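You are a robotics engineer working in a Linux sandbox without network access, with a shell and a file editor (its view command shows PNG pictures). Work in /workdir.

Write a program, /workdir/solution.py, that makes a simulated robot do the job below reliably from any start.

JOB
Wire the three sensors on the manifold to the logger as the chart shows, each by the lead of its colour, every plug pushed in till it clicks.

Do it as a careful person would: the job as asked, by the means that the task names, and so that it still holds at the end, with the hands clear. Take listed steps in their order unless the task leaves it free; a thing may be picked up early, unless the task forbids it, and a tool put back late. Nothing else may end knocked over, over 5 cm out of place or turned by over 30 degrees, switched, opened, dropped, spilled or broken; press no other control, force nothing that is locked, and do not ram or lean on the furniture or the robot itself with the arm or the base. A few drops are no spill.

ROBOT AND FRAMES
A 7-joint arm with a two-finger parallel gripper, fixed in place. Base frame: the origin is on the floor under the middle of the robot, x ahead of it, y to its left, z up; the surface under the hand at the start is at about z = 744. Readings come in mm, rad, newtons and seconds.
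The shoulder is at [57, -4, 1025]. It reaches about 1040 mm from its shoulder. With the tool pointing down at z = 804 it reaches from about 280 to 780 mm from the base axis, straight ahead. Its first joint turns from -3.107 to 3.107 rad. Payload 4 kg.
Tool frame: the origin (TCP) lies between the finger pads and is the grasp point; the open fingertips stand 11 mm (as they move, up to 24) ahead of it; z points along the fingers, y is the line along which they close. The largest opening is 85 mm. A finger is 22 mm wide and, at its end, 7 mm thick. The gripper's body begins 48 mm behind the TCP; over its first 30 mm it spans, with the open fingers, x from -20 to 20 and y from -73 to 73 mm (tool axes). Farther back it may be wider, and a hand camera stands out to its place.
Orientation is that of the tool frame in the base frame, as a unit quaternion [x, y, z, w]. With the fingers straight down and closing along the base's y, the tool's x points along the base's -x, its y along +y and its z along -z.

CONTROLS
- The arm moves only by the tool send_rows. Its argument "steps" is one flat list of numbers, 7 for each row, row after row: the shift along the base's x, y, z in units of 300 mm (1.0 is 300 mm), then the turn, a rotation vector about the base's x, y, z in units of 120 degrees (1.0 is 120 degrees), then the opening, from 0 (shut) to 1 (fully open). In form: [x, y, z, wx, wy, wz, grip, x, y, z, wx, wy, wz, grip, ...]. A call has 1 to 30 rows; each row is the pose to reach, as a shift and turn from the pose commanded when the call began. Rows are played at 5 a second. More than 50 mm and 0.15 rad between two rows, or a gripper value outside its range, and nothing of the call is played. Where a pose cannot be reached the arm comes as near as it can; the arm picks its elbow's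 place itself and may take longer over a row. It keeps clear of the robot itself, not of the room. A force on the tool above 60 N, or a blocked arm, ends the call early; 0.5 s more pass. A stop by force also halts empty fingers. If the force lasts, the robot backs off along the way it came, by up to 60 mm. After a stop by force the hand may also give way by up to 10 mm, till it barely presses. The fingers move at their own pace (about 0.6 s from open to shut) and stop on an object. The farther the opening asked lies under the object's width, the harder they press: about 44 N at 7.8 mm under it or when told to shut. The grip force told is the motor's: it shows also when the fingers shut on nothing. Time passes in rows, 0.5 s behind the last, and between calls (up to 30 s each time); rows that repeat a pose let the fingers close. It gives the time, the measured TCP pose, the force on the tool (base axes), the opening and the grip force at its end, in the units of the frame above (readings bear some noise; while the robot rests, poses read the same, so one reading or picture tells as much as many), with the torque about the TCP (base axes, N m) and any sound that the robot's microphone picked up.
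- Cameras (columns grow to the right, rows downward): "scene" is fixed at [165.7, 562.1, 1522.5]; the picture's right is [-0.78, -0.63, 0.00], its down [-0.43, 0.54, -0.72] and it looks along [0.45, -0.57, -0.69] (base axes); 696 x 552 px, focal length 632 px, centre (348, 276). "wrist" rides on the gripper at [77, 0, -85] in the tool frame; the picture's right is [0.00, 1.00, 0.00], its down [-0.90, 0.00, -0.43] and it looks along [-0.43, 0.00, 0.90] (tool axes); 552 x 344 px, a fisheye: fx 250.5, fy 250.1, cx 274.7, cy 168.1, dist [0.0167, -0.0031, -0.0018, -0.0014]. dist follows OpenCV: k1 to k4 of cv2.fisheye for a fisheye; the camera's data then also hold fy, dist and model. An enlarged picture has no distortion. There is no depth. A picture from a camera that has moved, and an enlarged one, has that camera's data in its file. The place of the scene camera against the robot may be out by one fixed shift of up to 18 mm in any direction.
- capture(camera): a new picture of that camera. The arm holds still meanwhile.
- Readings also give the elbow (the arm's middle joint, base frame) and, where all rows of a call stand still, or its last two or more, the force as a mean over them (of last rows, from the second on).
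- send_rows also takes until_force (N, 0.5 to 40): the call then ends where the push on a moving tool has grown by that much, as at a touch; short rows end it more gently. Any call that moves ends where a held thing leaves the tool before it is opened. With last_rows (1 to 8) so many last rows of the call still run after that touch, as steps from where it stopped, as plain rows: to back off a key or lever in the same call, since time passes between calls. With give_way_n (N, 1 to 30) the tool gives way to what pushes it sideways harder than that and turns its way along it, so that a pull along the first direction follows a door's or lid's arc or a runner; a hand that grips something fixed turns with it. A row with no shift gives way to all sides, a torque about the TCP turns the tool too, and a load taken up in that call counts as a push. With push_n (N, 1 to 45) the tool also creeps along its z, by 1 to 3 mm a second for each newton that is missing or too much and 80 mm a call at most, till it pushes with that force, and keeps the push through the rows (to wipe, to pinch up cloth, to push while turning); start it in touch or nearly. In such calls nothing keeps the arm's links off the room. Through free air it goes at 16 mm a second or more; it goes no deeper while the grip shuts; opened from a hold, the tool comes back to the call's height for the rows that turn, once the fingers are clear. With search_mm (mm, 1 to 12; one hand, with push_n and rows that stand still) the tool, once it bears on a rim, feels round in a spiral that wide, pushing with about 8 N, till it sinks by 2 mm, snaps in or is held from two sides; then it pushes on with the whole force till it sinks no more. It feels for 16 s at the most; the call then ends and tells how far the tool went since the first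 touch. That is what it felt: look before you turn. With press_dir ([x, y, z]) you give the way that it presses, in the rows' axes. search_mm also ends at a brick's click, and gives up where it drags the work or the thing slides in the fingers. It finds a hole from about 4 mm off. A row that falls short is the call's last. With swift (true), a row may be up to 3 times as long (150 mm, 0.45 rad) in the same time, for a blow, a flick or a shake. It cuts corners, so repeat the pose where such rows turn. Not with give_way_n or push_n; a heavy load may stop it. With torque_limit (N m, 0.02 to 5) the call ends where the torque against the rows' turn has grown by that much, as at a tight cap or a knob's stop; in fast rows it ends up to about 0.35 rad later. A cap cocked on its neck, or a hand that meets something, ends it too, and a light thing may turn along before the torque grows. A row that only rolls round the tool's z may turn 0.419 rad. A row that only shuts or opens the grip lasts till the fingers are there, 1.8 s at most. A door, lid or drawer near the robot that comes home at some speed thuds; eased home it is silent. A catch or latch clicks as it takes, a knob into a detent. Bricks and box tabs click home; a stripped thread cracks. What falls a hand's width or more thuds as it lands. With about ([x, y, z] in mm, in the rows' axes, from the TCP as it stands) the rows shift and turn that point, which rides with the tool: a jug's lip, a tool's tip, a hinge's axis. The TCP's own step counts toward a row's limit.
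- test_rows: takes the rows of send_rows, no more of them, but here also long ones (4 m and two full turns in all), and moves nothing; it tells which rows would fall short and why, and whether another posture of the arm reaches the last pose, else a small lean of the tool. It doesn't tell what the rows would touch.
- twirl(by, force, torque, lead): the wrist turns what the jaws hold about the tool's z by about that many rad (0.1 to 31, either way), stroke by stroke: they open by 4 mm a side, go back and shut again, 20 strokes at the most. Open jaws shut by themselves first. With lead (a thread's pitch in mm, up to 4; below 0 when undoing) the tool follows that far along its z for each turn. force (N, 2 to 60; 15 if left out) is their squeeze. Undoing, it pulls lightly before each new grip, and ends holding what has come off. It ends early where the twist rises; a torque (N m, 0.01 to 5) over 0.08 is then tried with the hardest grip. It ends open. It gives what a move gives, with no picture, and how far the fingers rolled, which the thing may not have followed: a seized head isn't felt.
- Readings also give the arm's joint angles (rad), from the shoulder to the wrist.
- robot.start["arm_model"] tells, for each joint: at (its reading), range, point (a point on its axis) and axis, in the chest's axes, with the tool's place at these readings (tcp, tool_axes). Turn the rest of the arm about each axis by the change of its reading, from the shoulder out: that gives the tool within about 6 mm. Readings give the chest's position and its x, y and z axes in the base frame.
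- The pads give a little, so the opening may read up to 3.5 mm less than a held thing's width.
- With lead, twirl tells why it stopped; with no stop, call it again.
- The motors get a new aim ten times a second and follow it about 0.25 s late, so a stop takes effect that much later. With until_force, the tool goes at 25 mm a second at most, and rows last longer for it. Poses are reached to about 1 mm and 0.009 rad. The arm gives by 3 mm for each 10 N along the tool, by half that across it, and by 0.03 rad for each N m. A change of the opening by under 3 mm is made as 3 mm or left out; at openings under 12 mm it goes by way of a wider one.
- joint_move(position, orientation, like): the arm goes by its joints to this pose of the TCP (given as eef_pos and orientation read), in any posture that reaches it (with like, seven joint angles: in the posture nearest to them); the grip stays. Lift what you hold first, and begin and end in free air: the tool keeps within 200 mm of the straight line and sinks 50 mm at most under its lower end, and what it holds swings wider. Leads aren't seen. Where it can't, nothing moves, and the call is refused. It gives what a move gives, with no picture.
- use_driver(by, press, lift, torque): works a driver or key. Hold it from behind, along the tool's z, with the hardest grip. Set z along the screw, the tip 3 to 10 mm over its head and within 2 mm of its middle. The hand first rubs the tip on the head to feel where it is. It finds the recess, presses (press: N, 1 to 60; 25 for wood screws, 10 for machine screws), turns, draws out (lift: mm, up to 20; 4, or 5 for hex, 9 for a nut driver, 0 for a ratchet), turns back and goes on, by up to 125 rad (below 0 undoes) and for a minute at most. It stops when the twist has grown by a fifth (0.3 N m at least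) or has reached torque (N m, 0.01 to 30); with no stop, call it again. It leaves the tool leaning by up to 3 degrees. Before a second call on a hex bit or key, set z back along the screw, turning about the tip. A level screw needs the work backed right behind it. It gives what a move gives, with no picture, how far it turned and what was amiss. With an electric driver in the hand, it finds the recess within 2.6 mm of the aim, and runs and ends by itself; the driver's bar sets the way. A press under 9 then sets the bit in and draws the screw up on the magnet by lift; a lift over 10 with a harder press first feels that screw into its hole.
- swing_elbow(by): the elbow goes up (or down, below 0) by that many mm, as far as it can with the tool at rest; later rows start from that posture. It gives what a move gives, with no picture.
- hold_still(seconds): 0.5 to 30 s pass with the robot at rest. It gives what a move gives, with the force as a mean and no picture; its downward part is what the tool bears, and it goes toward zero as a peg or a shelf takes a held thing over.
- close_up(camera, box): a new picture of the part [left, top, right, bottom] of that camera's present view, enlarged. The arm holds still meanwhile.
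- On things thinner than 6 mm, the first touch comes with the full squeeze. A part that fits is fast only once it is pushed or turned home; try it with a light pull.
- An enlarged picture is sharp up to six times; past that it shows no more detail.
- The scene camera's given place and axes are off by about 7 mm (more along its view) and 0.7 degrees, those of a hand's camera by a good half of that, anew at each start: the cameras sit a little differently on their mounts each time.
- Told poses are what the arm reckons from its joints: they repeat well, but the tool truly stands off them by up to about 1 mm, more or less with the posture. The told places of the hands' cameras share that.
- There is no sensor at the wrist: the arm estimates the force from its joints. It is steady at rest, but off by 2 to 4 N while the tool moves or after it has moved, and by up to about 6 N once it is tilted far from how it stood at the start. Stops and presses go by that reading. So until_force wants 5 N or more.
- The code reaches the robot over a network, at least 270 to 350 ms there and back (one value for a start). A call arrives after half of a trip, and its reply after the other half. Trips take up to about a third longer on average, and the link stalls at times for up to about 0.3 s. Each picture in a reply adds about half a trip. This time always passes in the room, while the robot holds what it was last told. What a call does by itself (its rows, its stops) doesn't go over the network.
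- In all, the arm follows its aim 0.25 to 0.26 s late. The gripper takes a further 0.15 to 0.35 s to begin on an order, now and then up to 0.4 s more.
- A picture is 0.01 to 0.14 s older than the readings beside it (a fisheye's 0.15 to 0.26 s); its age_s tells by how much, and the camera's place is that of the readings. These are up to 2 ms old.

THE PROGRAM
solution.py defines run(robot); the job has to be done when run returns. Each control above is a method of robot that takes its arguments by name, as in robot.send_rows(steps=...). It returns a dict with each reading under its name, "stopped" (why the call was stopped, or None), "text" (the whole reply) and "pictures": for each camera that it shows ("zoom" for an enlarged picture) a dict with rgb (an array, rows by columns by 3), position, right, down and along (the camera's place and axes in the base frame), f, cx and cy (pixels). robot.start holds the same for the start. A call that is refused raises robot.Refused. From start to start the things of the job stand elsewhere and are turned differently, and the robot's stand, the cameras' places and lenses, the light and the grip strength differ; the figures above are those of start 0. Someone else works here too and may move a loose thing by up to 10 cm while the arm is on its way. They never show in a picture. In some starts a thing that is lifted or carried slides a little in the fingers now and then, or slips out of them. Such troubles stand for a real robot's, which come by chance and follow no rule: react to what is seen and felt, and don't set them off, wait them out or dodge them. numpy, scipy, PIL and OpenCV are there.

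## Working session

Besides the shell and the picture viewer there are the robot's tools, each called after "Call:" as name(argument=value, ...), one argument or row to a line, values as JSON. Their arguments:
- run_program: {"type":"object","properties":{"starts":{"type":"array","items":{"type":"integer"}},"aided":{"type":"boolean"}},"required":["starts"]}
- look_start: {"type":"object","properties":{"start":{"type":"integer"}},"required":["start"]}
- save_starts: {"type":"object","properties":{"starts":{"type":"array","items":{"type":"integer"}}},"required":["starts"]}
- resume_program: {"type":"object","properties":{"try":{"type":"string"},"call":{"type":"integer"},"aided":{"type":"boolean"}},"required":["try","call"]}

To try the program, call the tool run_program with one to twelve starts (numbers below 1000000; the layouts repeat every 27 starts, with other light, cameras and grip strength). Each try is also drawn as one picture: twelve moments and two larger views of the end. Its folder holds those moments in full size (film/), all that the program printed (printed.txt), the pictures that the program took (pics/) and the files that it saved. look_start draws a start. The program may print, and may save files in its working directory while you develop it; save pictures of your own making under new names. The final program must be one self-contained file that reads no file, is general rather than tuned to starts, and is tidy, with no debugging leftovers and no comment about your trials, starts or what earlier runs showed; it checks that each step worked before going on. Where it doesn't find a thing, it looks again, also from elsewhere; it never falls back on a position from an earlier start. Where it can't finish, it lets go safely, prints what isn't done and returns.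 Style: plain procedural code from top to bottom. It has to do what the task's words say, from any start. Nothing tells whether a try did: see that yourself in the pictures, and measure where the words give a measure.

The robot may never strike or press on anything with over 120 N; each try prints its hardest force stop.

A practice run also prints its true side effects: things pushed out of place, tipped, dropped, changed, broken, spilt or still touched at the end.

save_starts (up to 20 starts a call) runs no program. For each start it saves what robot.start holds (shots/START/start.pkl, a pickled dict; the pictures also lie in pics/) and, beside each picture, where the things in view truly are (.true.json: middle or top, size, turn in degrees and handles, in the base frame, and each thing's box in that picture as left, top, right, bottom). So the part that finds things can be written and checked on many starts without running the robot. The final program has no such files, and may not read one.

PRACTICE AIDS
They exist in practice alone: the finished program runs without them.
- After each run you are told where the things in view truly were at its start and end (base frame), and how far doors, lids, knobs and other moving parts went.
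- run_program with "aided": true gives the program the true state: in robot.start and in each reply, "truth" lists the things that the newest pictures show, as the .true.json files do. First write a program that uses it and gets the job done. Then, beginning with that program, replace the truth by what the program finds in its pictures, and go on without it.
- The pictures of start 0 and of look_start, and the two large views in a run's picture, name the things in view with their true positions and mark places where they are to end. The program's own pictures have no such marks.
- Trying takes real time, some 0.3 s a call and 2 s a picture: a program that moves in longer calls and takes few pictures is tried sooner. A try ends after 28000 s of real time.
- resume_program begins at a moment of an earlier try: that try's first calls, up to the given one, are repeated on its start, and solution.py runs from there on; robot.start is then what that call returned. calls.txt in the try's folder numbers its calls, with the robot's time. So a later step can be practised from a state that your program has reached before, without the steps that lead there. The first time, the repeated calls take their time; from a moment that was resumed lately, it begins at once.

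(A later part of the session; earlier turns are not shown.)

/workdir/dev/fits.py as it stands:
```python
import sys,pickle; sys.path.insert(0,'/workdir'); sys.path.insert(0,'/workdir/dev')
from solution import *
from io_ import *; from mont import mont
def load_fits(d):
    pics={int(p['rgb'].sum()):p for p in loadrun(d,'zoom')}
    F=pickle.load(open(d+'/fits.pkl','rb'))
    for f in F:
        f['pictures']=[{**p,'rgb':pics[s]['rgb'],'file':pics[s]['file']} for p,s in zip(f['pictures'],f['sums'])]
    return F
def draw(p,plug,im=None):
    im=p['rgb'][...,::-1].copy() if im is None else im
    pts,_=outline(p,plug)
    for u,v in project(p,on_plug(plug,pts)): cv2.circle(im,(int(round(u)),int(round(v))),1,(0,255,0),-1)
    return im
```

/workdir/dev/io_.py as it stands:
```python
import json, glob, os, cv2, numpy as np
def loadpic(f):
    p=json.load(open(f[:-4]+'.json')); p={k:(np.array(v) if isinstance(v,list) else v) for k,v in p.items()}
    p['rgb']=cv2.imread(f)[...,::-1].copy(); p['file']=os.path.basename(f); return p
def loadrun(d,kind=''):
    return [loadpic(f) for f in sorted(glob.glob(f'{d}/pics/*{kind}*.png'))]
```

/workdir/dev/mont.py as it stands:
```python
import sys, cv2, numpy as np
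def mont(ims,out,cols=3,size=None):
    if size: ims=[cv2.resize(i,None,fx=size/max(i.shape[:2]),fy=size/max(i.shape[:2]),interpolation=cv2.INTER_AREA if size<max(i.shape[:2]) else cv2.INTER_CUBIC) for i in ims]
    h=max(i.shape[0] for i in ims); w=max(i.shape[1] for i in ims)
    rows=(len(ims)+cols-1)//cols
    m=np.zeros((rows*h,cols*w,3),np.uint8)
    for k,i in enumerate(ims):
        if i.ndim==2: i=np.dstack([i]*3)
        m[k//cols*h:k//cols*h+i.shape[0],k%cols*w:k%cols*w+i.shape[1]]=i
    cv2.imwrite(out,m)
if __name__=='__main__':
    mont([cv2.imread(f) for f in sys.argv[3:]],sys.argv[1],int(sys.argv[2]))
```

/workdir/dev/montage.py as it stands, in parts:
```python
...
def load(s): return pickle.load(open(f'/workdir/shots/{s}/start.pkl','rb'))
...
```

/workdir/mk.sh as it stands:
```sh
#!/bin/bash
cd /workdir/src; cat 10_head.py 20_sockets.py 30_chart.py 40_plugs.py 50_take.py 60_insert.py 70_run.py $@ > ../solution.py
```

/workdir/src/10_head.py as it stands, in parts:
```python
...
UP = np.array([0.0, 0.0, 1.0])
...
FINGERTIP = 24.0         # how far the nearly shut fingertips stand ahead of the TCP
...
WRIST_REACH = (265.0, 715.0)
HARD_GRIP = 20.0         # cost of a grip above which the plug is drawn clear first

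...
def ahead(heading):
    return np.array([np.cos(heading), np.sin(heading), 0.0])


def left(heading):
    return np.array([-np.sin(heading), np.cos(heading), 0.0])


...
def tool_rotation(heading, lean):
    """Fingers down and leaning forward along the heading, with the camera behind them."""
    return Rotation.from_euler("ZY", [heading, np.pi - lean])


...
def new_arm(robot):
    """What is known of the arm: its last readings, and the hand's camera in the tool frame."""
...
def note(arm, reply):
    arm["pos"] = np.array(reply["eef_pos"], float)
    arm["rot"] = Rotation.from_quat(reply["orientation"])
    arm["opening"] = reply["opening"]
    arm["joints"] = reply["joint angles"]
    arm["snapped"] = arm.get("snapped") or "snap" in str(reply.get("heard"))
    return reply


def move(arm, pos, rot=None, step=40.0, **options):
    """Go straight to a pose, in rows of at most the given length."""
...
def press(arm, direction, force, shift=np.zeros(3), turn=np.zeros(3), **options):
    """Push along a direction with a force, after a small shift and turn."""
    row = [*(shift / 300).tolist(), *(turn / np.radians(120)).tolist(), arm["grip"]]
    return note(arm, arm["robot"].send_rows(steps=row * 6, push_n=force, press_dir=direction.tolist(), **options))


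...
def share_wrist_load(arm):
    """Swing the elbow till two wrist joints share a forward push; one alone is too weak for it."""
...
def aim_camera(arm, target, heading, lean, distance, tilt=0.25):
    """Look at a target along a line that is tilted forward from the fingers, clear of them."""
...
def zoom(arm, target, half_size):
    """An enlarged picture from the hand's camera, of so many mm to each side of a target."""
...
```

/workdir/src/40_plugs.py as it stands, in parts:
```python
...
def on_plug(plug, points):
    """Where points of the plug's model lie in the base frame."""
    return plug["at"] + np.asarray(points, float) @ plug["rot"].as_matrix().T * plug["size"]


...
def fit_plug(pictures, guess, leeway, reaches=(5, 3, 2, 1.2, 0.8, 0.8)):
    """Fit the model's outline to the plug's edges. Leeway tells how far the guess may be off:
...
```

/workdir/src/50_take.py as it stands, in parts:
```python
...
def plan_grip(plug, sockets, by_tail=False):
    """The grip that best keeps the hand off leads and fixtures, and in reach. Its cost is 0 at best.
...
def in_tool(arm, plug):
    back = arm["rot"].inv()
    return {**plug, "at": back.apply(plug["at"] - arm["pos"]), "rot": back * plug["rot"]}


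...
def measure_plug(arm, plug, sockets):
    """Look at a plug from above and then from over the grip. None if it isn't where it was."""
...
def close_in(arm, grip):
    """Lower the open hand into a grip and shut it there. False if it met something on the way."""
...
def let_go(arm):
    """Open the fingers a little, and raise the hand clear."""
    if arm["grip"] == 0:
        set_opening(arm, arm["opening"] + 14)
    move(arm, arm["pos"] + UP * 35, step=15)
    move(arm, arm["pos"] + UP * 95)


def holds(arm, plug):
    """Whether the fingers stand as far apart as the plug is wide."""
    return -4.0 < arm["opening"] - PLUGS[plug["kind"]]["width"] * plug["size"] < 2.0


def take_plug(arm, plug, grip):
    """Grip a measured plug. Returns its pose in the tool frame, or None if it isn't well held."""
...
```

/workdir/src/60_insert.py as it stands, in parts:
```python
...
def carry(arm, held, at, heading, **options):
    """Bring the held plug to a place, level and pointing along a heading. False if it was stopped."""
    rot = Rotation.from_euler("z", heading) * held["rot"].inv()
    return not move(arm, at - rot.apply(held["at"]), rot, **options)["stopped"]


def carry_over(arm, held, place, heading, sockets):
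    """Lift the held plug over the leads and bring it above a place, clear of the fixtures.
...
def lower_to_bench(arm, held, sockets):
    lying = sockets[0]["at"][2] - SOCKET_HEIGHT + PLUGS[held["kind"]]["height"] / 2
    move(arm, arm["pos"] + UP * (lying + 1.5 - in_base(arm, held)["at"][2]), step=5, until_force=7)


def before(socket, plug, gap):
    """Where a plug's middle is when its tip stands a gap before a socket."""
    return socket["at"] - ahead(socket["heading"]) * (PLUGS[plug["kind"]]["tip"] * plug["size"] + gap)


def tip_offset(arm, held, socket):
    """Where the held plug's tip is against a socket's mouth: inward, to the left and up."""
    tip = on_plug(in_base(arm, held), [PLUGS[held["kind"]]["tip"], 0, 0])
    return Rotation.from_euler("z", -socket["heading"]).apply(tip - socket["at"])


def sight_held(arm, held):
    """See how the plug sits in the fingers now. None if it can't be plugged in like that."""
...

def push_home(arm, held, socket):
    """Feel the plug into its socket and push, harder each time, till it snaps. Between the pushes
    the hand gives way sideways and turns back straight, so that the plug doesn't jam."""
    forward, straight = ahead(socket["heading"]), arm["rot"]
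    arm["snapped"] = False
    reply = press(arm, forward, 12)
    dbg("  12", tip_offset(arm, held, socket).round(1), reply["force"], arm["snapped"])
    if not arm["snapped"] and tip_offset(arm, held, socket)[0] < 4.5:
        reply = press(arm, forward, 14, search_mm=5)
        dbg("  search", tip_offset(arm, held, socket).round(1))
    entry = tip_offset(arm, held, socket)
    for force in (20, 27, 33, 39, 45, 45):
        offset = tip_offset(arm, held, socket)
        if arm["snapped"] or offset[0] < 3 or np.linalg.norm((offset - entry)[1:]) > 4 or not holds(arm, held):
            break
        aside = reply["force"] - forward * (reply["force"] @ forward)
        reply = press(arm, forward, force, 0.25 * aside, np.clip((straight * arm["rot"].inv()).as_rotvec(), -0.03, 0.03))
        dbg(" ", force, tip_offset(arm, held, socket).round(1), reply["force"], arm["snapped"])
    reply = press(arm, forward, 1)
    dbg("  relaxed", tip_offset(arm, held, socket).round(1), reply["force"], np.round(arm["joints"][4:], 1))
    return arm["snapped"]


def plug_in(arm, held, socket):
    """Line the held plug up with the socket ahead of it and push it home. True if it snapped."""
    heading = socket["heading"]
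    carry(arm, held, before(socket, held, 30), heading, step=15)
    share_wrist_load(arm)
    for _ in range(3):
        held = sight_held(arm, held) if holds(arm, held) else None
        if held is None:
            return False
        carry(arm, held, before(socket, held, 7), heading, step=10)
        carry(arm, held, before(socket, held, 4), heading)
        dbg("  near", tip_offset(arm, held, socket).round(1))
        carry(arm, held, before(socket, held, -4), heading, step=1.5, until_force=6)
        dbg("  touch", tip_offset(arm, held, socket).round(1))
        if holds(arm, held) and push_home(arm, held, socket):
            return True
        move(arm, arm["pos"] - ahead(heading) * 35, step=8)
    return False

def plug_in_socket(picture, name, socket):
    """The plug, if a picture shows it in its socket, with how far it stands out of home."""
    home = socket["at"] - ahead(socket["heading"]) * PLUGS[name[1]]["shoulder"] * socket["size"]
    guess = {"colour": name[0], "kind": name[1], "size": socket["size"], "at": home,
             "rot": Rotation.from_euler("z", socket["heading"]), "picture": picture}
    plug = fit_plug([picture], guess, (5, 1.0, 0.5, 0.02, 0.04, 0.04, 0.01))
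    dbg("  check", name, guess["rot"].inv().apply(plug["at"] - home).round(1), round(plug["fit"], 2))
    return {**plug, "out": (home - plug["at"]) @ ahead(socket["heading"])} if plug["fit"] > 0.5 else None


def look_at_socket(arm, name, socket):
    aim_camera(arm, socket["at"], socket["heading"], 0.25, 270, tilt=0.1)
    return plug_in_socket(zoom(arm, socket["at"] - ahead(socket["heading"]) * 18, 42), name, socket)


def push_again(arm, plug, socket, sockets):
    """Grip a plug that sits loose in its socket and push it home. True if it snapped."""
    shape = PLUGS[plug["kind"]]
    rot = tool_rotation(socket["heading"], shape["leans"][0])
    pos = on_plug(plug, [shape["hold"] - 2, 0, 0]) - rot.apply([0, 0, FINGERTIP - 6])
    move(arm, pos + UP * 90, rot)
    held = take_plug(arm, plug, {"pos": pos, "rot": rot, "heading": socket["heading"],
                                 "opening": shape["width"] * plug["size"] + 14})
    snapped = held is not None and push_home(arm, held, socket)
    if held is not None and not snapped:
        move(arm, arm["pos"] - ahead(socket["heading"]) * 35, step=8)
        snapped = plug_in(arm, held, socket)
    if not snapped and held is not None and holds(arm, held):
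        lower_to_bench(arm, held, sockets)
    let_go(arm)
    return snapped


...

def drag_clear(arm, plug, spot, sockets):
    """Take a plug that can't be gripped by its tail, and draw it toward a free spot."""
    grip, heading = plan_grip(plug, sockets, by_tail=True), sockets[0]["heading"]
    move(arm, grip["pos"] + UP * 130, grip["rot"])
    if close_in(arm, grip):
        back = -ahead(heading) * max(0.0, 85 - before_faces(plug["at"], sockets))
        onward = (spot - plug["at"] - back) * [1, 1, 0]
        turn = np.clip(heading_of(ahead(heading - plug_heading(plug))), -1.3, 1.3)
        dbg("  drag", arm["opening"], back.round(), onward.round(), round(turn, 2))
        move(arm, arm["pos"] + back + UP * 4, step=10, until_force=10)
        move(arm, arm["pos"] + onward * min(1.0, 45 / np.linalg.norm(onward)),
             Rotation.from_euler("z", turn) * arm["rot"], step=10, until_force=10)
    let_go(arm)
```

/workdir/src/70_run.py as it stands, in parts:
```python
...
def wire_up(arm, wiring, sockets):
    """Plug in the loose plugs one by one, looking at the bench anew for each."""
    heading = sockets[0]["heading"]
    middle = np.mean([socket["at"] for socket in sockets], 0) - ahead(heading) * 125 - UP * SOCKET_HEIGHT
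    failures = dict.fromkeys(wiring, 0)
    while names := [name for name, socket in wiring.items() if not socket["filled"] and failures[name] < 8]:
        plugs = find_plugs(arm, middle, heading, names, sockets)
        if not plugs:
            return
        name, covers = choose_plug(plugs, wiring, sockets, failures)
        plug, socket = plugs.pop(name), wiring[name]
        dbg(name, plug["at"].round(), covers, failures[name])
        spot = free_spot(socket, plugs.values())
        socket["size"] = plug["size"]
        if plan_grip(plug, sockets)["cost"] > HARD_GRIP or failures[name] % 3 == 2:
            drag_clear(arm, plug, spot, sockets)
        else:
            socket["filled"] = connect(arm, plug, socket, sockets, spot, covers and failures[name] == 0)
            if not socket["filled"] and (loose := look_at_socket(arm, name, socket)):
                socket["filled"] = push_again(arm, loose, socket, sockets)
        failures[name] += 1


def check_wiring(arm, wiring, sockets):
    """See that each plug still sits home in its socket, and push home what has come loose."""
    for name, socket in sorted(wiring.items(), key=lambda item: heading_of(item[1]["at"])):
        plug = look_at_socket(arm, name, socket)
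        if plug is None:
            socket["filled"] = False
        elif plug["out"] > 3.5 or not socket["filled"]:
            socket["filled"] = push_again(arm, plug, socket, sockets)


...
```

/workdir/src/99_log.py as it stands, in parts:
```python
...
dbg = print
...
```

```bash
cd /workdir; for d in 018_start13 018_start23 018_start15; do echo == $d; awk '/^\(.yellow., .round/{p=1} /^\{/{p=0} p' runs/$d/out.txt | grep -v "above\|both\|down\|check\|!!" | cut -c1-110 | sed 's/  */ /g'; done
```

```text
== 018_start13
('yellow', 'round') [617. 57. 750.] False 0
 grip {'heading': 0.41, 'opening': 32.24, 'cost': 0.0, 'covered': 0.0, 'turn': 0.0, 'lean': 0.25, 'hold': -4.
 shut 18.1 18.2
 held [-0.4 0.4 -0. ] [-0. -0.8 -0.1] 1.01 0.66
 sight [ 1.3 -0.3 -1.2] [ 0. -2.3 0.1] 0.73
 room 9.4 0.2
 near [-4.2 -0.7 0.1]
 touch [2.5 0.1 0. ]
 12 [ 2.6 -0.2 0. ] [-12.8, -2.9, 2.8] False
 search [ 6.8 -0.1 -0.8]
 20 [ 7.1 0.2 -1.5] [-19.9, -2.5, 10.2] False
 27 [ 7.5 0. -1.9] [-26.3, -4.4, 7.7] False
 33 [ 8.3 0. -1.7] [-32.3, -3.7, 8.0] False
 39 [10.3 -0.2 -0.7] [-36.9, -4.9, 8.0] False
 45 [11.3 0. -1.2] [-40.1, -1.9, 7.5] False
 45 [11.9 -0.4 -0.7] [-39.9, -1.2, 7.0] False
 relaxed [11.9 -0.4 5.3] [-3.1, -0.9, -4.1] [-1.7 -1.2 -0.7]
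 sight [-6.7 -0.2 1.5] [ 0. -6. -1.4] 0.45
 room 3.0 0.1
 near [-4.1 -0.3 -0.5]
 touch [-0.3 -0.4 0.3]
 12 [-0.2 -0.4 0. ] [-11.5, -1.8, 3.8] False
 search [12.8 0.7 -0.1]
 20 [12.9 1.7 -0.3] [-19.5, -3.3, 5.4] False
 27 [13.1 2. -0.3] [-27.1, -4.5, 6.7] False
 33 [13. 1.9 -0.4] [-30.6, -5.6, 3.5] False
 39 [13. 2.2 -0.4] [-35.3, 0.3, 6.6] False
 45 [13. 2.2 -0.4] [-42.1, 2.7, 5.5] False
 45 [13. 2. -0.4] [-42.6, 2.3, 4.1] False
 relaxed [12.8 4.7 3.8] [-4.3, -2.9, -1.8] [-1.9 -1.3 -0.5]
 sight [-4.7 -0.7 1.2] [-0. 12.8 -3.1] 0.34
 room -2.3 0.32
('yellow', 'round') [577. 30. 750.] False 1
 grip {'heading': -0.48, 'opening': 32.26, 'cost': 0.0, 'covered': 0.0, 'turn': 0.0, 'lean': 0.25, 'hold': -4
 shut 17.6 18.3
 held [0.8 0.3 0. ] [ 0. -1.2 0.3] 1.02 0.64
 sight [ 2.6 -0. -2. ] [-0. -4.6 -0.1] 0.69
 room 12.1 0.15
 near [-3.7 -0.5 0.4]
 touch [ 4.1 0. -0.4]
 12 [ 8. 0.2 -0.9] [-10.2, -0.9, 1.9] False
 20 [ 8.6 0.1 -1. ] [-20.8, -2.6, 4.5] False
 27 [ 9. 0.1 -1.2] [-26.3, -4.3, 4.6] False
 33 [ 9.2 0.1 -1.4] [-31.6, -4.3, 3.9] False
 39 [ 9.5 -0. -2.1] [-34.5, -0.7, 5.0] False
 45 [17.8 0.1 -4.7] [-36.0, 1.9, 2.0] True
 relaxed [18.2 0.1 -2.7] [0.0, -2.5, -10.4] [-1.9 -1.1 -0.6]
Done: all six plugs snapped in and sit as the chart shows.
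== 018_start23
('yellow', 'round') [523. -77. 752.] False 0
 grip {'heading': 0.2, 'opening': 26.63, 'cost': 8.46, 'covered': 112.0, 'turn': 0.0, 'lean': 0.08, 'hold': -
 shut 17.5 18.6
 held [-0.6 0.4 -0.1] [ 0. 1.6 -0.6] 0.991 0.7
 sight [ 1.5 0.5 -1.4] [-0. -2.3 0.1] 0.7
 room 10.2 0.07
 near [-3.4 0. -0.3]
 touch [-0.4 0.1 -0. ]
 12 [-0.4 -0. -0.2] [-12.1, 2.4, 1.4] False
 search [4.1 0.5 1.4]
 20 [4.6 0.5 1. ] [-18.5, -1.8, -0.5] False
 27 [4.6 0.3 0.9] [-26.7, 0.1, 2.6] False
 33 [4.9 0.2 0.7] [-30.2, 1.5, 2.5] False
 39 [5.4 0.3 0.1] [-30.9, 5.0, 1.6] False
 45 [ 6.1 -0.1 -0.5] [-33.0, 8.2, 2.0] False
 45 [15.8 0.2 -3.1] [-2.9, 0.3, 1.0] True
 relaxed [15.8 0.2 -3.1] [-0.9, 0.2, 0.2] [-1.4 -1.7 -0.3]
Done: all six plugs snapped in and sit as the chart shows.
== 018_start15
('yellow', 'round') [474. -27. 760.] False 0
 grip {'heading': 0.31, 'opening': 32.42, 'cost': 0.0, 'covered': 0.0, 'turn': 0.0, 'lean': 0.25, 'hold': -4.
 shut 17.9 18.4
 held [-0.5 -0.4 -0. ] [-0. -0.2 -0.1] 1.025 0.69
 sight [ 0.5 0.1 -0.2] [ 0. -0.9 -0.1] 0.67
 room 8.0 0.23
 near [-3.7 0.1 0.1]
 touch [0.5 0.2 0. ]
 12 [ 6.4 -0.1 -0.6] [-11.4, -2.3, 2.3] False
 20 [ 8.3 -0.1 0.3] [-19.1, 0.2, 5.7] False
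 27 [ 8.5 -0.3 0.9] [-26.8, 1.8, 6.4] False
 33 [ 9.2 -0.3 0.8] [-34.0, 3.8, 5.9] False
 39 [17.8 -0.3 5.1] [-36.5, 5.4, 11.6] True
 relaxed [17.5 -0.3 6.9] [0.0, 0.2, -0.2] [-1.7 -1. -1. ]
```

```bash
cd /workdir; cat dev/stats.py
```

```text
import sys,re,numpy as np
def vec(t): return [float(x) for x in re.search(r'\[([^]]*)\]',t)[1].split()]
rows=[]
for d in sys.argv[1:]:
    cur=None
    for l in open(d+'/out.txt'):
        t=l.strip()
        if l.startswith("('"): cur={'d':d.split('start')[1],'n':l[2],'k':re.match(r"\('(\w+)', '(\w+)'\)",l)[2],'s':(np.nan,np.nan)}; rows.append(cur)
        elif cur is None or 'end' in cur: continue
        elif t.startswith('both'): cur['sb']=float(t.split()[-2])
        elif t.startswith('held'): cur['sh']=float(t.split()[-2])
        elif t.startswith('shut'): cur['w']=float(t.split()[1])
        elif t.startswith('sight'): cur['si']=vec(t)
        elif t.startswith('socket '): cur['s']=tuple(map(float,t.split()[1:3]))
        elif t.startswith(('12 ','search')): cur['e']=vec(t); cur.setdefault('first',vec(t)[0])
        elif t.startswith('relaxed'): cur['end']=vec(t)
for k in ('flat','round'):
    for r in rows:
        if r['k']==k and 'end' in r:
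            w=r['w']/(30 if k=='flat' else 18)
            print(f"{k[0]}{r['d']:>3}{r['n']} w{w:.3f} b{r['sb']/w:.3f} h{r['sh']/w:.3f} siz{r['si'][2]:+.1f} sock {r['s'][0]:+.1f} {r['s'][1]:+.1f} in {r['e'][1]+np.nan_to_num(r['s'][0]):+.1f} {r['e'][2]+np.nan_to_num(r['s'][1]):+.1f} d{r['first']:.0f}")
```

```bash
cd /workdir; cat src/91_test.py; grep -n "push_n" runs/018_start13/log.txt | head -10 | cut -c1-200; awk '$2>80 && $2<150' runs/018_start13/calls.txt | tr '\n' ';'
```

```text
def run(robot):
    arm = new_arm(robot)
    middle = middle_of_leads(robot.start["pictures"]["scene"])
    heading = heading_of(middle)
    free_the_wrist(arm, heading)
    def go(az, r, z, rel, lean):
        move(arm, ahead(heading+az)*r+UP*z, tool_rotation(heading+az+rel, lean))
    for rep in range(2):
        go(0,470,1120,0,0.1)
        go(-0.4,545,975,0.2,0.62)
        go(0.3,580,975,-0.45,0.62)
        go(-0.4,545,907,0.2,0.7)
        go(-0.4,585,922,0.65,0.45)
        go(-0.4,450,880,1.4,0.35)
        go(0.3,450,880,-1.6,0.35)
        go(0.3,780,900,-1.6,0.35)
        go(0.3,780,900,1.0,0.35)
        go(0.0,400,880,0,0.35)
        print(note(arm, robot.swing_elbow(by=-60))["text"][:200])
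31:send_rows 100.0 {'push_n': 12} [662.8, 16.8, 802.2] F [-12.8, -2.9, 2.8] op 18.1 q [-0.6, 1.3, -1.4, 1.4, -1.7, -1.3, -0.7] sw -0.96 el 1134 []
32:send_rows 117.0 {'push_n': 14, 'search_mm': 5} [666.8, 16.2, 800.7] F [-9.6, -1.3, 12.6] op 18.1 q [-0.6, 1.3, -1.4, 1.4, -1.8, -1.2, -0.6] sw -0.96 el 1135 ['the tool went since the first touch: [
33:send_rows 119.0 {'push_n': 20} [667.2, 17.3, 800.5] F [-19.9, -2.5, 10.2] op 18.1 q [-0.6, 1.3, -1.4, 1.4, -1.8, -1.3, -0.6] sw -0.95 el 1139 []
34:send_rows 121.0 {'push_n': 27} [667.5, 17.8, 800.2] F [-26.3, -4.4, 7.7] op 18.1 q [-0.6, 1.3, -1.4, 1.4, -1.8, -1.3, -0.6] sw -0.94 el 1142 []
35:send_rows 123.1 {'push_n': 33} [668.3, 18.1, 800.4] F [-32.3, -3.7, 8.0] op 18.1 q [-0.5, 1.3, -1.4, 1.4, -1.8, -1.3, -0.6] sw -0.94 el 1146 []
36:send_rows 125.2 {'push_n': 39} [670.3, 18.3, 801.4] F [-36.9, -4.9, 8.0] op 18.1 q [-0.5, 1.3, -1.4, 1.4, -1.8, -1.3, -0.6] sw -0.94 el 1145 []
37:send_rows 127.3 {'push_n': 45} [671.5, 18.9, 801.4] F [-40.1, -1.9, 7.5] op 18.1 q [-0.5, 1.3, -1.4, 1.4, -1.8, -1.3, -0.6] sw -0.94 el 1144 []
38:send_rows 129.3 {'push_n': 45} [672.0, 18.8, 801.7] F [-39.9, -1.2, 7.0] op 18.1 q [-0.5, 1.3, -1.4, 1.4, -1.8, -1.3, -0.6] sw -0.94 el 1144 []
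39:send_rows 131.3 {'push_n': 1} [670.2, 18.5, 804.5] F [-3.1, -0.9, -4.1] op 18.1 q [-0.6, 1.3, -1.4, 1.5, -1.7, -1.2, -0.7] sw -0.93 el 1155 []
44:send_rows 140.8 {'push_n': 12} [668.4, 17.7, 800.5] F [-11.5, -1.8, 3.8] op 17.6 q [-0.5, 1.3, -1.3, 1.3, -1.9, -1.4, -0.5] sw -0.93 el 1147 []
65 81.3 s send_rows;66 82.7 s send_rows;67 83.0 s close_up;68 86.4 s send_rows;69 87.8 s send_rows;70 90.8 s send_rows;71 92.2 s send_rows;72 92.5 s close_up;73 94.3 s send_rows;74 95.5 s send_rows;75 98.1 s send_rows;76 100.0 s send_rows;77 117.0 s send_rows;78 119.0 s send_rows;79 121.0 s send_rows;80 123.1 s send_rows;81 125.2 s send_rows;82 127.3 s send_rows;83 129.3 s send_rows;84 131.3 s send_rows;85 133.4 s send_rows;86 133.7 s close_up;87 135.5 s send_rows;88 136.7 s send_rows;89 138.8 s send_rows;90 140.8 s send_rows;
```

```bash
cd /workdir; cat > dev/mkres.py <<'E'
"""mkres.py run_dir body.py : dev build that resumes with the calibration of that run"""
import sys,pickle,subprocess,numpy as np
cal=pickle.load(open(sys.argv[1]+'/cal.pkl','rb'))
S=[{k:(v.tolist() if isinstance(v,np.ndarray) else float(v) if isinstance(v,np.floating) else v) for k,v in s.items()} for s in cal['sockets']]
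src=f'''

def resumed(robot):
    robot.start = {{**robot.hold_still(seconds=0.5), "pictures": robot.capture(camera="wrist")["pictures"]}}
    arm = new_arm(robot)
    arm["mount_error"] = np.array({cal['mount'].tolist()})
    sockets = [{{**s, "at": np.array(s["at"])}} for s in {S}]
    F = [s for s in sockets if s["kind"] == "flat"]; R = [s for s in sockets if s["kind"] == "round"]
    wiring = {{("red","flat"): F[0], ("yellow","flat"): F[1], ("blue","flat"): F[2], ("red","round"): R[1], ("yellow","round"): R[2], ("blue","round"): R[0]}}
    return arm, sockets, wiring

'''+open(sys.argv[2]).read()
open('/workdir/src/92_resume.py','w').write(src)
subprocess.run(['/workdir/mk.sh','92_resume.py','99_log.py'])
E
cat > dev/b1.py <<'E'
def run(robot):
    arm, sockets, wiring = resumed(robot)
    arm["grip"] = 0.0
    name = ("yellow", "round"); socket = wiring[name]; socket["size"] = 1.015
    let_go(arm)
    plug = look_at_socket(arm, name, socket)
    aim_camera(arm, socket["at"], socket["heading"] + 0.9, 0.6, 230, tilt=0.3)
    zoom(arm, socket["at"] - ahead(socket["heading"]) * 18, 42)
    print(plug and plug["out"])
E
python dev/mkres.py runs/018_start13 dev/b1.py
```

```text
(no output)
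```

Call:
resume_program(
  try="018_start13",
  call=84,
)

```text
start 13: the program ran to its end; ended at 144 s after 9 calls; force stops 0; side effects: none; picture: runs/019_start13/film.png
truly, at the start (base frame, mm): red calibration lead middle [364.0, 160.0, 703.0]; red sensor plug middle [370.0, 459.0, 752.0], turned -64.0 degrees; red logger plug middle [590.0, -43.0, 749.0], turned -81.0 degrees; yellow calibration lead middle [447.0, 196.0, 743.0]; yellow sensor plug middle [467.0, 417.0, 752.0], turned -67.0 degrees; yellow logger plug middle [619.0, 58.0, 749.0], turned -67.0 degrees; blue calibration lead middle [464.0, 163.0, 743.0]; blue sensor plug middle [452.0, 315.0, 752.0], turned -33.0 degrees; blue logger plug middle [577.0, 105.0, 749.0], turned -58.0 degrees
truly, at the end (base frame, mm): red calibration lead middle [364.0, 160.0, 703.0]; red sensor plug middle [370.0, 459.0, 752.0], turned -64.0 degrees; red logger plug middle [590.0, -43.0, 749.0], turned -81.0 degrees; yellow calibration lead middle [478.0, 177.0, 751.0]; yellow sensor plug middle [467.0, 413.0, 752.0], turned -51.0 degrees; yellow logger plug middle [675.0, 19.0, 781.0], turned -79.0 degrees; blue calibration lead middle [468.0, 161.0, 743.0]; blue sensor plug middle [453.0, 315.0, 752.0], turned -32.0 degrees; blue logger plug middle [579.0, 104.0, 749.0], turned -55.0 degrees
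4.317589195815899
```

```bash
cd /workdir; cat runs/019_start13/out.txt; python dev/mont.py dev/m0.png 2 $(ls runs/019_start13/pics/*zoom.png | tail -2)
```

```text
  check ('yellow', 'round') [-4.3 -0.1  0. ] 0.96
4.317589195815899
```

View /workdir/dev/m0.png

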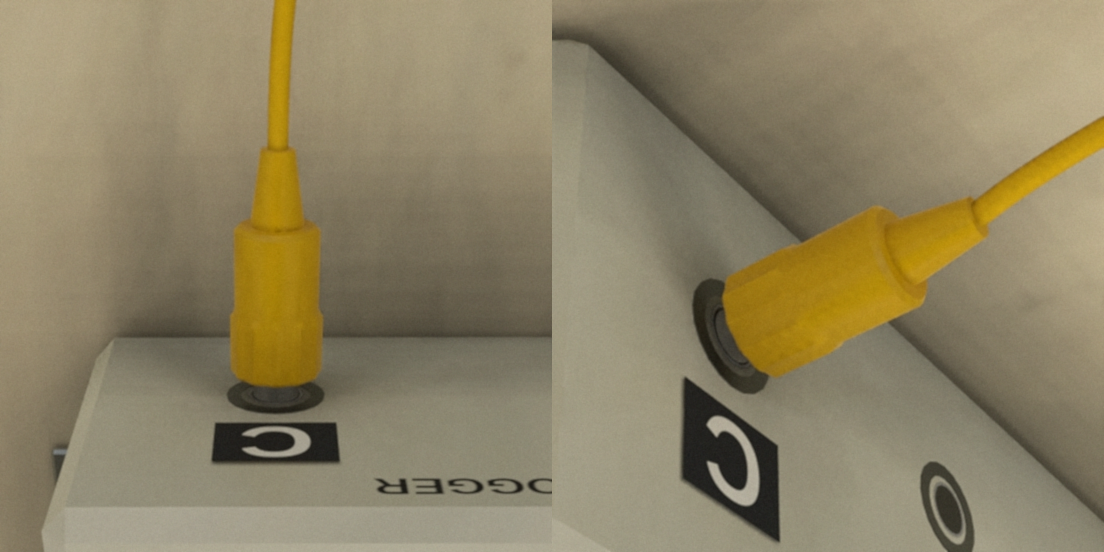

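```bash
cd /workdir; python - <<'E'
p='src/60_insert.py'; s=open(p).read()
a=s.index('def push_home'); b=s.index('def plug_in_socket')
s=s[:a]+'''def push_home(arm, held, socket):
    """Push a plug that has entered its socket, harder each time, till it snaps. Between the pushes
    the hand gives way sideways and turns back straight, so that the plug doesn't jam."""
    forward, straight, opening = ahead(socket["heading"]), arm["rot"], arm["opening"]
    entry = tip_offset(arm, held, socket)
    for force in (20, 27, 33, 39, 45, 45):
        drift = tip_offset(arm, held, socket) - entry
        if arm["snapped"] or drift[0] > 9 or np.linalg.norm(drift[1:]) > 4 or arm["opening"] < opening - 4:
            break
        aside = arm["force"] - forward * (arm["force"] @ forward)
        press(arm, forward, force, 0.25 * aside, np.clip((straight * arm["rot"].inv()).as_rotvec(), -0.03, 0.03))
        dbg(" ", force, tip_offset(arm, held, socket).round(1), arm["force"], arm["snapped"])
    press(arm, forward, 1)
    dbg("  relaxed", tip_offset(arm, held, socket).round(1), arm["force"], np.round(arm["joints"][4:], 1))


def enter_socket(arm, held, socket):
    """Bring the plug's tip against the socket and feel it in. True if it went in."""
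    heading = socket["heading"]
    carry(arm, held, before(socket, held, 7), heading, step=10)
    carry(arm, held, before(socket, held, 4), heading)
    dbg("  near", tip_offset(arm, held, socket).round(1))
    carry(arm, held, before(socket, held, -4), heading, step=1.5, until_force=6)
    dbg("  touch", tip_offset(arm, held, socket).round(1))
    if not holds(arm, held):
        return False
    press(arm, ahead(heading), 12)
    dbg("  12", tip_offset(arm, held, socket).round(1), arm["force"], arm["snapped"])
    if not arm["snapped"] and tip_offset(arm, held, socket)[0] < 4.5:
        press(arm, ahead(heading), 14, search_mm=5)
        dbg("  search", tip_offset(arm, held, socket).round(1))
    if arm["snapped"] or tip_offset(arm, held, socket)[0] > 3:
        return True
    press(arm, ahead(heading), 1)
    return False


def plug_in(arm, held, socket):
    """Line the held plug up with the socket ahead of it and push it in. True if it entered."""
    carry(arm, held, before(socket, held, 30), socket["heading"], step=15)
    share_wrist_load(arm)
    for _ in range(3):
        held = sight_held(arm, held) if holds(arm, held) else None
        if held is None:
            return False
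        if enter_socket(arm, held, socket):
            push_home(arm, held, socket)
            return True
        move(arm, arm["pos"] - ahead(socket["heading"]) * 35, step=8)
    return False


'''+s[b:]
a=s.index('def push_again'); b=s.index('def drag_clear')
s=s[:a]+'''def push_from_behind(arm, plug, socket):
    """Shut the fingers on the tail of a plug that sits loose in its socket, and push on its back,
    where they can't slide. True if it snapped."""
    forward, rot = ahead(socket["heading"]), tool_rotation(socket["heading"], 0.7)
    pos = on_plug(plug, [PLUG_BACK - 2, 0, 0]) - rot.apply([-11, 0, FINGERTIP])
    arm["snapped"] = False
    move(arm, pos + UP * 90, rot)
    share_wrist_load(arm)
    if close_in(arm, {"pos": pos, "rot": rot, "opening": 28.0}):
        held = in_tool(arm, plug)
        press(arm, forward, 12)
        dbg("  12", tip_offset(arm, held, socket).round(1), arm["force"], arm["opening"], arm["snapped"])
        push_home(arm, held, socket)
    let_go(arm)
    return arm["snapped"]


def connect(arm, plug, socket, sockets, spot, only_move):
    """Take a plug from the bench and plug it in; else lay it on a free spot. True if it snapped."""
    arm["snapped"] = False
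    plug = measure_plug(arm, plug, sockets)
    if plug is None:
        return False
    held = take_plug(arm, plug, plan_grip(plug, sockets))
    if held is not None:
        free = only_move or carry_over(arm, held, before(socket, held, 30), socket["heading"], sockets)
        entered = free and not only_move and plug_in(arm, held, socket)
        if free and not entered and holds(arm, held):
            carry_over(arm, held, spot, socket["heading"], sockets)
        if not entered and holds(arm, held):
            lower_to_bench(arm, held, sockets)
    let_go(arm)
    return arm["snapped"]


'''+s[b:]
open(p,'w').write(s)
p='src/10_head.py'; s=open(p).read()
s=s.replace('''    arm["opening"] = reply["opening"]
''','''    arm["force"] = np.array(reply["force"], float)
    arm["opening"] = reply["opening"]
''')
s=s.replace('''HARD_GRIP = ''','''PLUG_BACK = -12.5        # where a plug's body ends and its tail begins
HARD_GRIP = ''')
open(p,'w').write(s)
p='src/70_run.py'; s=open(p).read()
s=s.replace('push_again(arm, loose, socket, sockets)','push_from_behind(arm, loose, socket)').replace('push_again(arm, plug, socket, sockets)','push_from_behind(arm, plug, socket)').replace('> 3.5','> 2.7')
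open(p,'w').write(s)
E
cat > dev/b1.py <<'E'
def run(robot):
    arm, sockets, wiring = resumed(robot)
    arm["grip"] = 0.0
    name = ("yellow", "round"); socket = wiring[name]; socket["size"] = 1.015
    let_go(arm)
    plug = look_at_socket(arm, name, socket)
    print(push_from_behind(arm, plug, socket))
    plug = look_at_socket(arm, name, socket)
    print(plug and plug["out"])
E
python dev/mkres.py runs/018_start13 dev/b1.py
```

```text
(no output)
```

Call:
resume_program(
  try="018_start13",
  call=84,
)

```text
start 13: the program ran to its end; ended at 172 s after 24 calls; force stops 0; side effects: none; picture: runs/020_start13/film.png
truly, at the start (base frame, mm): red calibration lead middle [364.0, 160.0, 703.0]; red sensor plug middle [370.0, 459.0, 752.0], turned -64.0 degrees; red logger plug middle [590.0, -43.0, 749.0], turned -81.0 degrees; yellow calibration lead middle [447.0, 196.0, 743.0]; yellow sensor plug middle [467.0, 417.0, 752.0], turned -67.0 degrees; yellow logger plug middle [619.0, 58.0, 749.0], turned -67.0 degrees; blue calibration lead middle [464.0, 163.0, 743.0]; blue sensor plug middle [452.0, 315.0, 752.0], turned -33.0 degrees; blue logger plug middle [577.0, 105.0, 749.0], turned -58.0 degrees
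truly, at the end (base frame, mm): red calibration lead middle [364.0, 160.0, 703.0]; red sensor plug middle [370.0, 459.0, 752.0], turned -64.0 degrees; red logger plug middle [590.0, -43.0, 749.0], turned -81.0 degrees; yellow calibration lead middle [480.0, 177.0, 752.0]; yellow sensor plug middle [467.0, 413.0, 752.0], turned -51.0 degrees; yellow logger plug middle [679.0, 20.0, 782.0], turned -79.0 degrees; blue calibration lead middle [469.0, 161.0, 743.0]; blue sensor plug middle [453.0, 315.0, 752.0], turned -32.0 degrees; blue logger plug middle [579.0, 104.0, 749.0], turned -55.0 degrees
-0.8648015752650909
```

```bash
cd /workdir; cat runs/020_start13/out.txt
```

```text
  check ('yellow', 'round') [-4.3 -0.3  0. ] 0.96
  grip {'opening': 28.0}
  down [ 0.5 -0.   0.1]
  12 [ 6.  -0.5 -1.6] [-12.1  -0.9   2. ] 9.2 False
  20 [ 6.1 -0.3 -2. ] [-19.4  -2.5   2.2] False
  27 [ 6.5  0.  -2.9] [-26.6  -5.6   2.9] False
  33 [ 6.6 -0.  -2.7] [-31.5  -5.7   3.1] False
  39 [ 6.8  0.3 -2.6] [-39.9  -8.1   4.1] False
  45 [ 7.   0.1 -2.7] [-43.5  -9.9   8. ] False
  45 [ 7.3  0.3 -2.7] [-43.5 -10.4   7.5] False
  relaxed [11.5  0.3  4.2] [-1.5 -0.7 -8.9] [-0.9 -0.9 -1.4]
True
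  check ('yellow', 'round') [0.9 0.  0.1] 0.96
-0.8648015752650909
```

```bash
cd /workdir; cat > dev/b1.py <<'E'
def run(robot):
    arm, sockets, wiring = resumed(robot)
    arm["grip"] = 0.0
    name = ("yellow", "round"); socket = wiring[name]
    h = socket["heading"]; forward = ahead(h); p0 = arm["pos"]; straight = arm["rot"]
    back = Rotation.from_euler("z", -h)
    for force in (16, 20, 23, 26, 29, 32, 35, 38, 41, 45):
        aside = arm["force"] - forward * (arm["force"] @ forward)
        turn = np.clip((straight * arm["rot"].inv()).as_rotvec(), -0.03, 0.03)
        rows = []
        for t in np.r_[np.linspace(0, 1, 17), 1, 1]:
            shift = 0.25 * aside + UP * 2.0 * np.sin(2 * np.pi * t) + left(h) * 0.8 * np.sin(8 * np.pi * t)
            rows += [*(shift / 300).tolist(), *(turn / np.radians(120)).tolist(), 0.0]
        r = note(arm, robot.send_rows(steps=rows, push_n=force, press_dir=forward.tolist()))
        print(force, r["time_s"], back.apply(arm["pos"] - p0).round(1), back.apply(arm["force"]).round(1), np.degrees(back.apply((arm["rot"] * straight.inv()).as_rotvec())).round(1), r["moment"], r.get("heard"))
        if arm["snapped"]: break
    print("end")
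E
python dev/mkres.py runs/018_start13 dev/b1.py
```

```text
(no output)
```

Call:
resume_program(
  try="018_start13",
  call=77,
)

```text
start 13: the program ran to its end; ended at 160 s after 11 calls; force stops 0; side effects: rig yellow logger is still touched; picture: runs/021_start13/film.png
truly, at the start (base frame, mm): red calibration lead middle [364.0, 160.0, 703.0]; red sensor plug middle [370.0, 459.0, 752.0], turned -64.0 degrees; red logger plug middle [590.0, -43.0, 749.0], turned -81.0 degrees; yellow calibration lead middle [447.0, 196.0, 743.0]; yellow sensor plug middle [467.0, 417.0, 752.0], turned -67.0 degrees; yellow logger plug middle [619.0, 58.0, 749.0], turned -67.0 degrees; blue calibration lead middle [464.0, 163.0, 743.0]; blue sensor plug middle [452.0, 315.0, 752.0], turned -33.0 degrees; blue logger plug middle [577.0, 105.0, 749.0], turned -58.0 degrees
truly, at the end (base frame, mm): red calibration lead middle [364.0, 160.0, 703.0]; red sensor plug middle [370.0, 459.0, 752.0], turned -64.0 degrees; red logger plug middle [590.0, -43.0, 749.0], turned -81.0 degrees; yellow calibration lead middle [480.0, 176.0, 750.0]; yellow sensor plug middle [467.0, 413.0, 752.0], turned -50.0 degrees; yellow logger plug middle [679.0, 20.0, 780.0], turned -78.0 degrees; blue calibration lead middle [470.0, 161.0, 743.0]; blue sensor plug middle [454.0, 315.0, 752.0], turned -31.0 degrees; blue logger plug middle [579.0, 104.0, 749.0], turned -54.0 degrees
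end
```

```bash
cd /workdir; cat runs/021_start13/out.txt
```

```text
16 123.4 [ 0.5  0.1 -0.5] [-16.6   0.3   9.9] [0.1 0.7 0.1] [0.25, 0.37, 0.17] None
20 128.0 [ 0.7  0.2 -0.6] [-19.5   0.7   6.7] [ 0.1  0.6 -0.1] [0.03, 0.5, 0.13] None
23 132.7 [ 0.8  0.  -0.5] [-23.4   0.5   6.6] [0.  0.3 0.2] [-0.02, 0.75, 0.13] None
26 137.2 [ 1.3  0.2 -0.1] [-27.2   0.4   4.6] [-0.1  0.5  0.1] [0.06, 0.85, 0.23] None
29 141.8 [2.3 0.4 0. ] [-28.2   0.1   3.5] [ 0.1  0.5 -0.2] [0.06, 1.03, 0.17] None
32 146.5 [5.3 0.2 2.1] [-31.5   0.5   4. ] [0.  0.3 0.1] [-0.13, 0.93, 0.18] None
35 151.1 [5.9 0.3 2.2] [-33.5   3.2   4.8] [-0.3  0.9  0.1] [-0.02, 0.93, 0.05] None
38 155.7 [ 6.5 -0.1  2.4] [-37.    7.8   6.7] [-0.3  1.6  0.5] [0.09, 0.91, 0.12] None
41 160.3 [12.7 -0.3  5. ] [-40.9   8.2  11.8] [-0.5 -0.3 -0.3] [0.05, 0.56, 0.33] snap
end
```

```bash
cd /workdir; ./mk.sh; cat > dev/t12.py <<'E'
import sys; sys.path.insert(0,'/workdir/dev')
from fits import *
def delta(a,b): return np.r_[a['rot'].inv().apply(b['at']-a['at']), np.degrees((a['rot'].inv()*b['rot']).as_rotvec())[1]].round(1)
ims=[]
for d in sys.argv[1:]:
    F=load_fits(d)
    for a,b in zip(F,F[1:]):
        if a['who']=='take_plug' and b['who']=='sight_held' and a['out']['kind']=='round':
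            l=fit_plug(a['pictures'],a['out'],b['leeway'])
            t=fit_plug(b['pictures'],b['guess'],(4,0.5,0.2,0.01,0.01,0.02,0.002))
            print(d[-7:],a['out']['colour'][0],delta(a['out'],l),delta(b['guess'],b['out']),delta(b['guess'],t),'%.2f %.2f %.2f %.2f'%(a['out']['fit'],l['fit'],b['out']['fit'],t['fit']))
            if len(ims)<6: ims+= [draw(a['pictures'][0],a['out']),draw(b['pictures'][0],b['guess']),draw(b['pictures'][0],b['out'])]
mont(ims,'dev/m0.png',3,460)
E
python dev/t12.py runs/018_start{4,13,23,24,9,10}
```

```text
_start4 y [ 3.5  0.1 -2.9 -5.5] [ 3.4 -0.1 -3.  -5.5] [-0. -0. -0. -0.] 0.63 0.71 0.65 0.63
_start4 b [-0.3  0.   0.2  0.3] [ 4.   0.2 -3.3 -5.4] [ 0.1  0.2 -0.   0. ] 0.64 0.64 0.66 0.66
_start4 r [ 2.3  0.1 -1.9 -3.6] [ 2.6 -0.1 -2.  -4.1] [ 0.3 -0.1  0.  -0.1] 0.73 0.76 0.56 0.63
start13 y [ 2.4  0.  -2.1 -3.8] [ 1.3 -0.3 -1.2 -2.3] [-0.  -0.3 -0.  -0.1] 0.66 0.71 0.73 0.69
start13 b [ 0.9  0.  -0.8 -1.3] [ 1.1  0.3 -0.9 -1.1] [ 0.1  0.3 -0.   0.1] 0.66 0.70 0.72 0.69
start13 r [ 0.9  0.  -0.7 -1.1] [ 0.4 -0.  -1.  -4.6] [-0.8 -0.   0.1 -0.7] 0.65 0.66 0.68 0.64
start13 y [ 1.6  0.1 -1.5 -2.7] [ 2.6 -0.  -2.  -4.6] [ 0.4 -0.1  0.  -0.3] 0.64 0.70 0.69 0.67
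start23 b [ 1.5 -0.  -1.4 -2.5] [ 1.3  0.  -0.7 -1.8] [ 0.5  0.   0.  -0.2] 0.66 0.68 0.69 0.68
start23 r [ 1.7 -0.  -1.4 -2.3] [ 2.7  0.  -2.  -4.8] [ 0.3  0.1  0.  -0.3] 0.68 0.76 0.77 0.70
start23 y [ 0.2  0.  -0.2  0.7] [ 1.5  0.5 -1.4 -2.3] [ 0.3  0.5 -0.   0.1] 0.70 0.72 0.70 0.70
start24 y [ 2.8 -0.1 -2.4 -4.5] [ 2.5 -0.1 -2.8 -4.5] [-0.6  0.1 -0.1  0.2] 0.65 0.72 0.68 0.64
start24 b [ 2.1 -0.1 -1.8 -3.2] [ 2.2 -0.2 -1.8 -3.2] [ 0.2 -0.2 -0.  -0. ] 0.66 0.71 0.70 0.66
start24 r [ 1.7 -0.1 -1.4 -2.4] [ 0.7 -0.  -0.4 -1. ] [ 0.2  0.   0.  -0.2] 0.70 0.74 0.70 0.68
_start9 y [ 0.5 -0.  -0.4 -0.6] [ 0.1  0.2 -0.7 -0.3] [-0.7  0.3 -0.   0.2] 0.68 0.68 0.66 0.68
_start9 b [ 0.3  0.  -0.3 -0.6] [ 0.5  0.2 -1.1 -1. ] [-0.7  0.3 -0.   0.2] 0.68 0.68 0.71 0.67
_start9 r [ 0.5  0.  -0.4 -0.8] [ 0.5 -0.2 -0.6 -0.7] [-0.1 -0.2 -0.   0. ] 0.67 0.67 0.68 0.69
start10 b [-0.9  0.   0.8  0.9] [ 0.5 -0.1 -0.3 -0.5] [ 0.2 -0.  -0.  -0. ] 0.66 0.68 0.68 0.66
start10 r [-0.1  0.   0.1  0.1] [ 1.1  0.  -0.6 -1. ] [ 0.5  0.1 -0.  -0. ] 0.70 0.70 0.77 0.73
start10 y [ 0.1  0.  -0.1 -0.1] [ 0.4  0.  -0.4 -0.5] [ 0.1  0.  -0.  -0. ] 0.71 0.70 0.63 0.62
```

View /workdir/dev/m0.png

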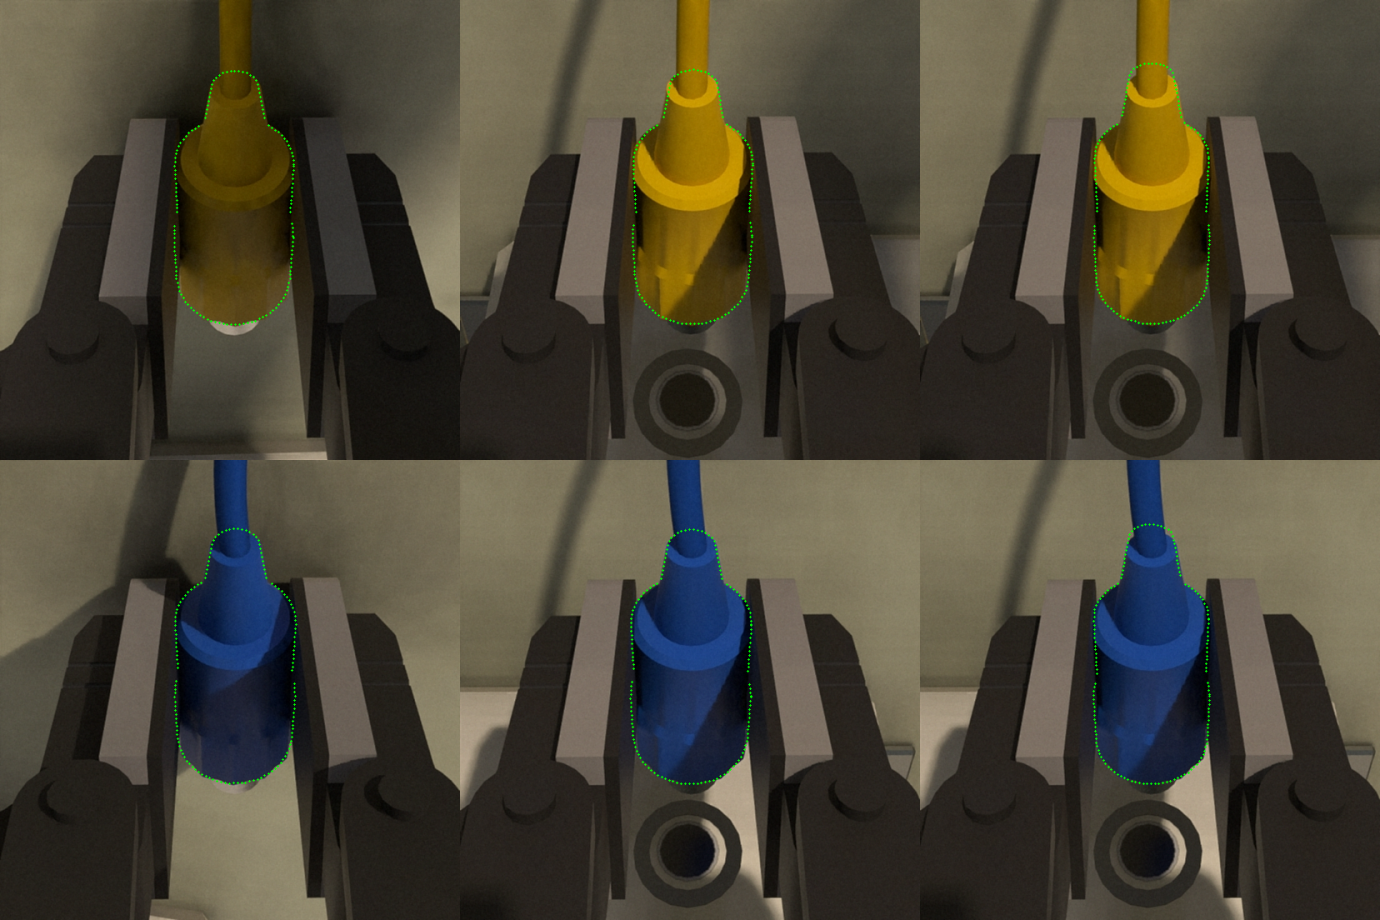

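```bash
cd /workdir; cat > dev/t12.py <<'E'
import sys; sys.path.insert(0,'/workdir/dev')
from fits import *
def delta(a,b): return np.r_[a['rot'].inv().apply(b['at']-a['at']), np.degrees((a['rot'].inv()*b['rot']).as_rotvec())[1]].round(1)
ims=[]; R={'flat':[],'round':[]}
for d in sys.argv[1:]:
    if not os.path.exists(d+'/fits.pkl'): continue
    F=load_fits(d)
    for a,b in zip(F,F[1:]):
        if b['who']=='sight_held':
            t=fit_plug(b['pictures'],b['guess'],(4,0.5,0.2,0.01,0.01,0.02,0.002))
            dl,dt=delta(b['guess'],b['out']),delta(b['guess'],t)
            odd=abs(dt[0])>0.9 or b['out']['fit']-t['fit']>0.08 or t['fit']<0.55
            if odd:
                print(d[5:],a['out']['colour'][0],a['out']['kind'][0],dl,dt,'%.2f %.2f %.2f'%(a['out']['fit'],b['out']['fit'],t['fit']))
                ims+= [draw(a['pictures'][0],a['out']),draw(b['pictures'][0],b['guess']),draw(b['pictures'][0],b['out'])]
            else: R[a['out']['kind']].append(np.r_[dl,dt])
for k,v in R.items(): print(k,len(v),np.mean(v,0).round(1),np.std(v,0).round(1))
mont(ims[:24],'dev/m0.png',6,260)
E
python dev/t12.py runs/018_start* runs/017_start*
```

```text
018_start13 y r [-6.7 -0.2  1.5 -6. ] [-7.1 -0.2 -0.   0. ] 0.73 0.45 0.46
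018_start13 y r [-4.7 -0.7  1.2 12.8] [-3.  -0.5  0.   0. ] 0.45 0.34 0.28
018_start13 r f [ -0.3   0.1  -7.9 -11.4] [-2.3  0.1 -0.  -0. ] 0.96 0.84 0.21
018_start13 b f [ 0.8 -0.2  0.4  0.4] [ 1.3 -0.2  0.1 -0. ] 0.88 0.97 0.97
018_start21 b r [ 1.1 -0.  -1.6 -3.7] [-0.2 -0.1 -0.  -0.1] 0.63 0.76 0.66
018_start5 b f [-0.3 -0.1 -1.7 -1.2] [-2.4 -0.  -0.4  0.5] 0.89 0.94 0.92
018_start5 r f [ 0.5  0.1 -4.6 -4.8] [-6.   0.1 -0.4  0.9] 0.85 0.93 0.39
017_start18 b f [ 0.6 -0.4 -1.  -1.9] [-1.1 -0.4 -0.  -0.1] 0.55 0.44 0.42
flat 46 [ 0.1 -0.  -0.  -0.1 -0.  -0.  -0.  -0. ] [0.3 0.2 0.3 0.6 0.3 0.2 0.1 0.2]
round 51 [ 1.3 -0.  -1.1 -2.   0.1  0.  -0.  -0. ] [0.9 0.2 0.8 1.5 0.4 0.2 0.  0.2]
```

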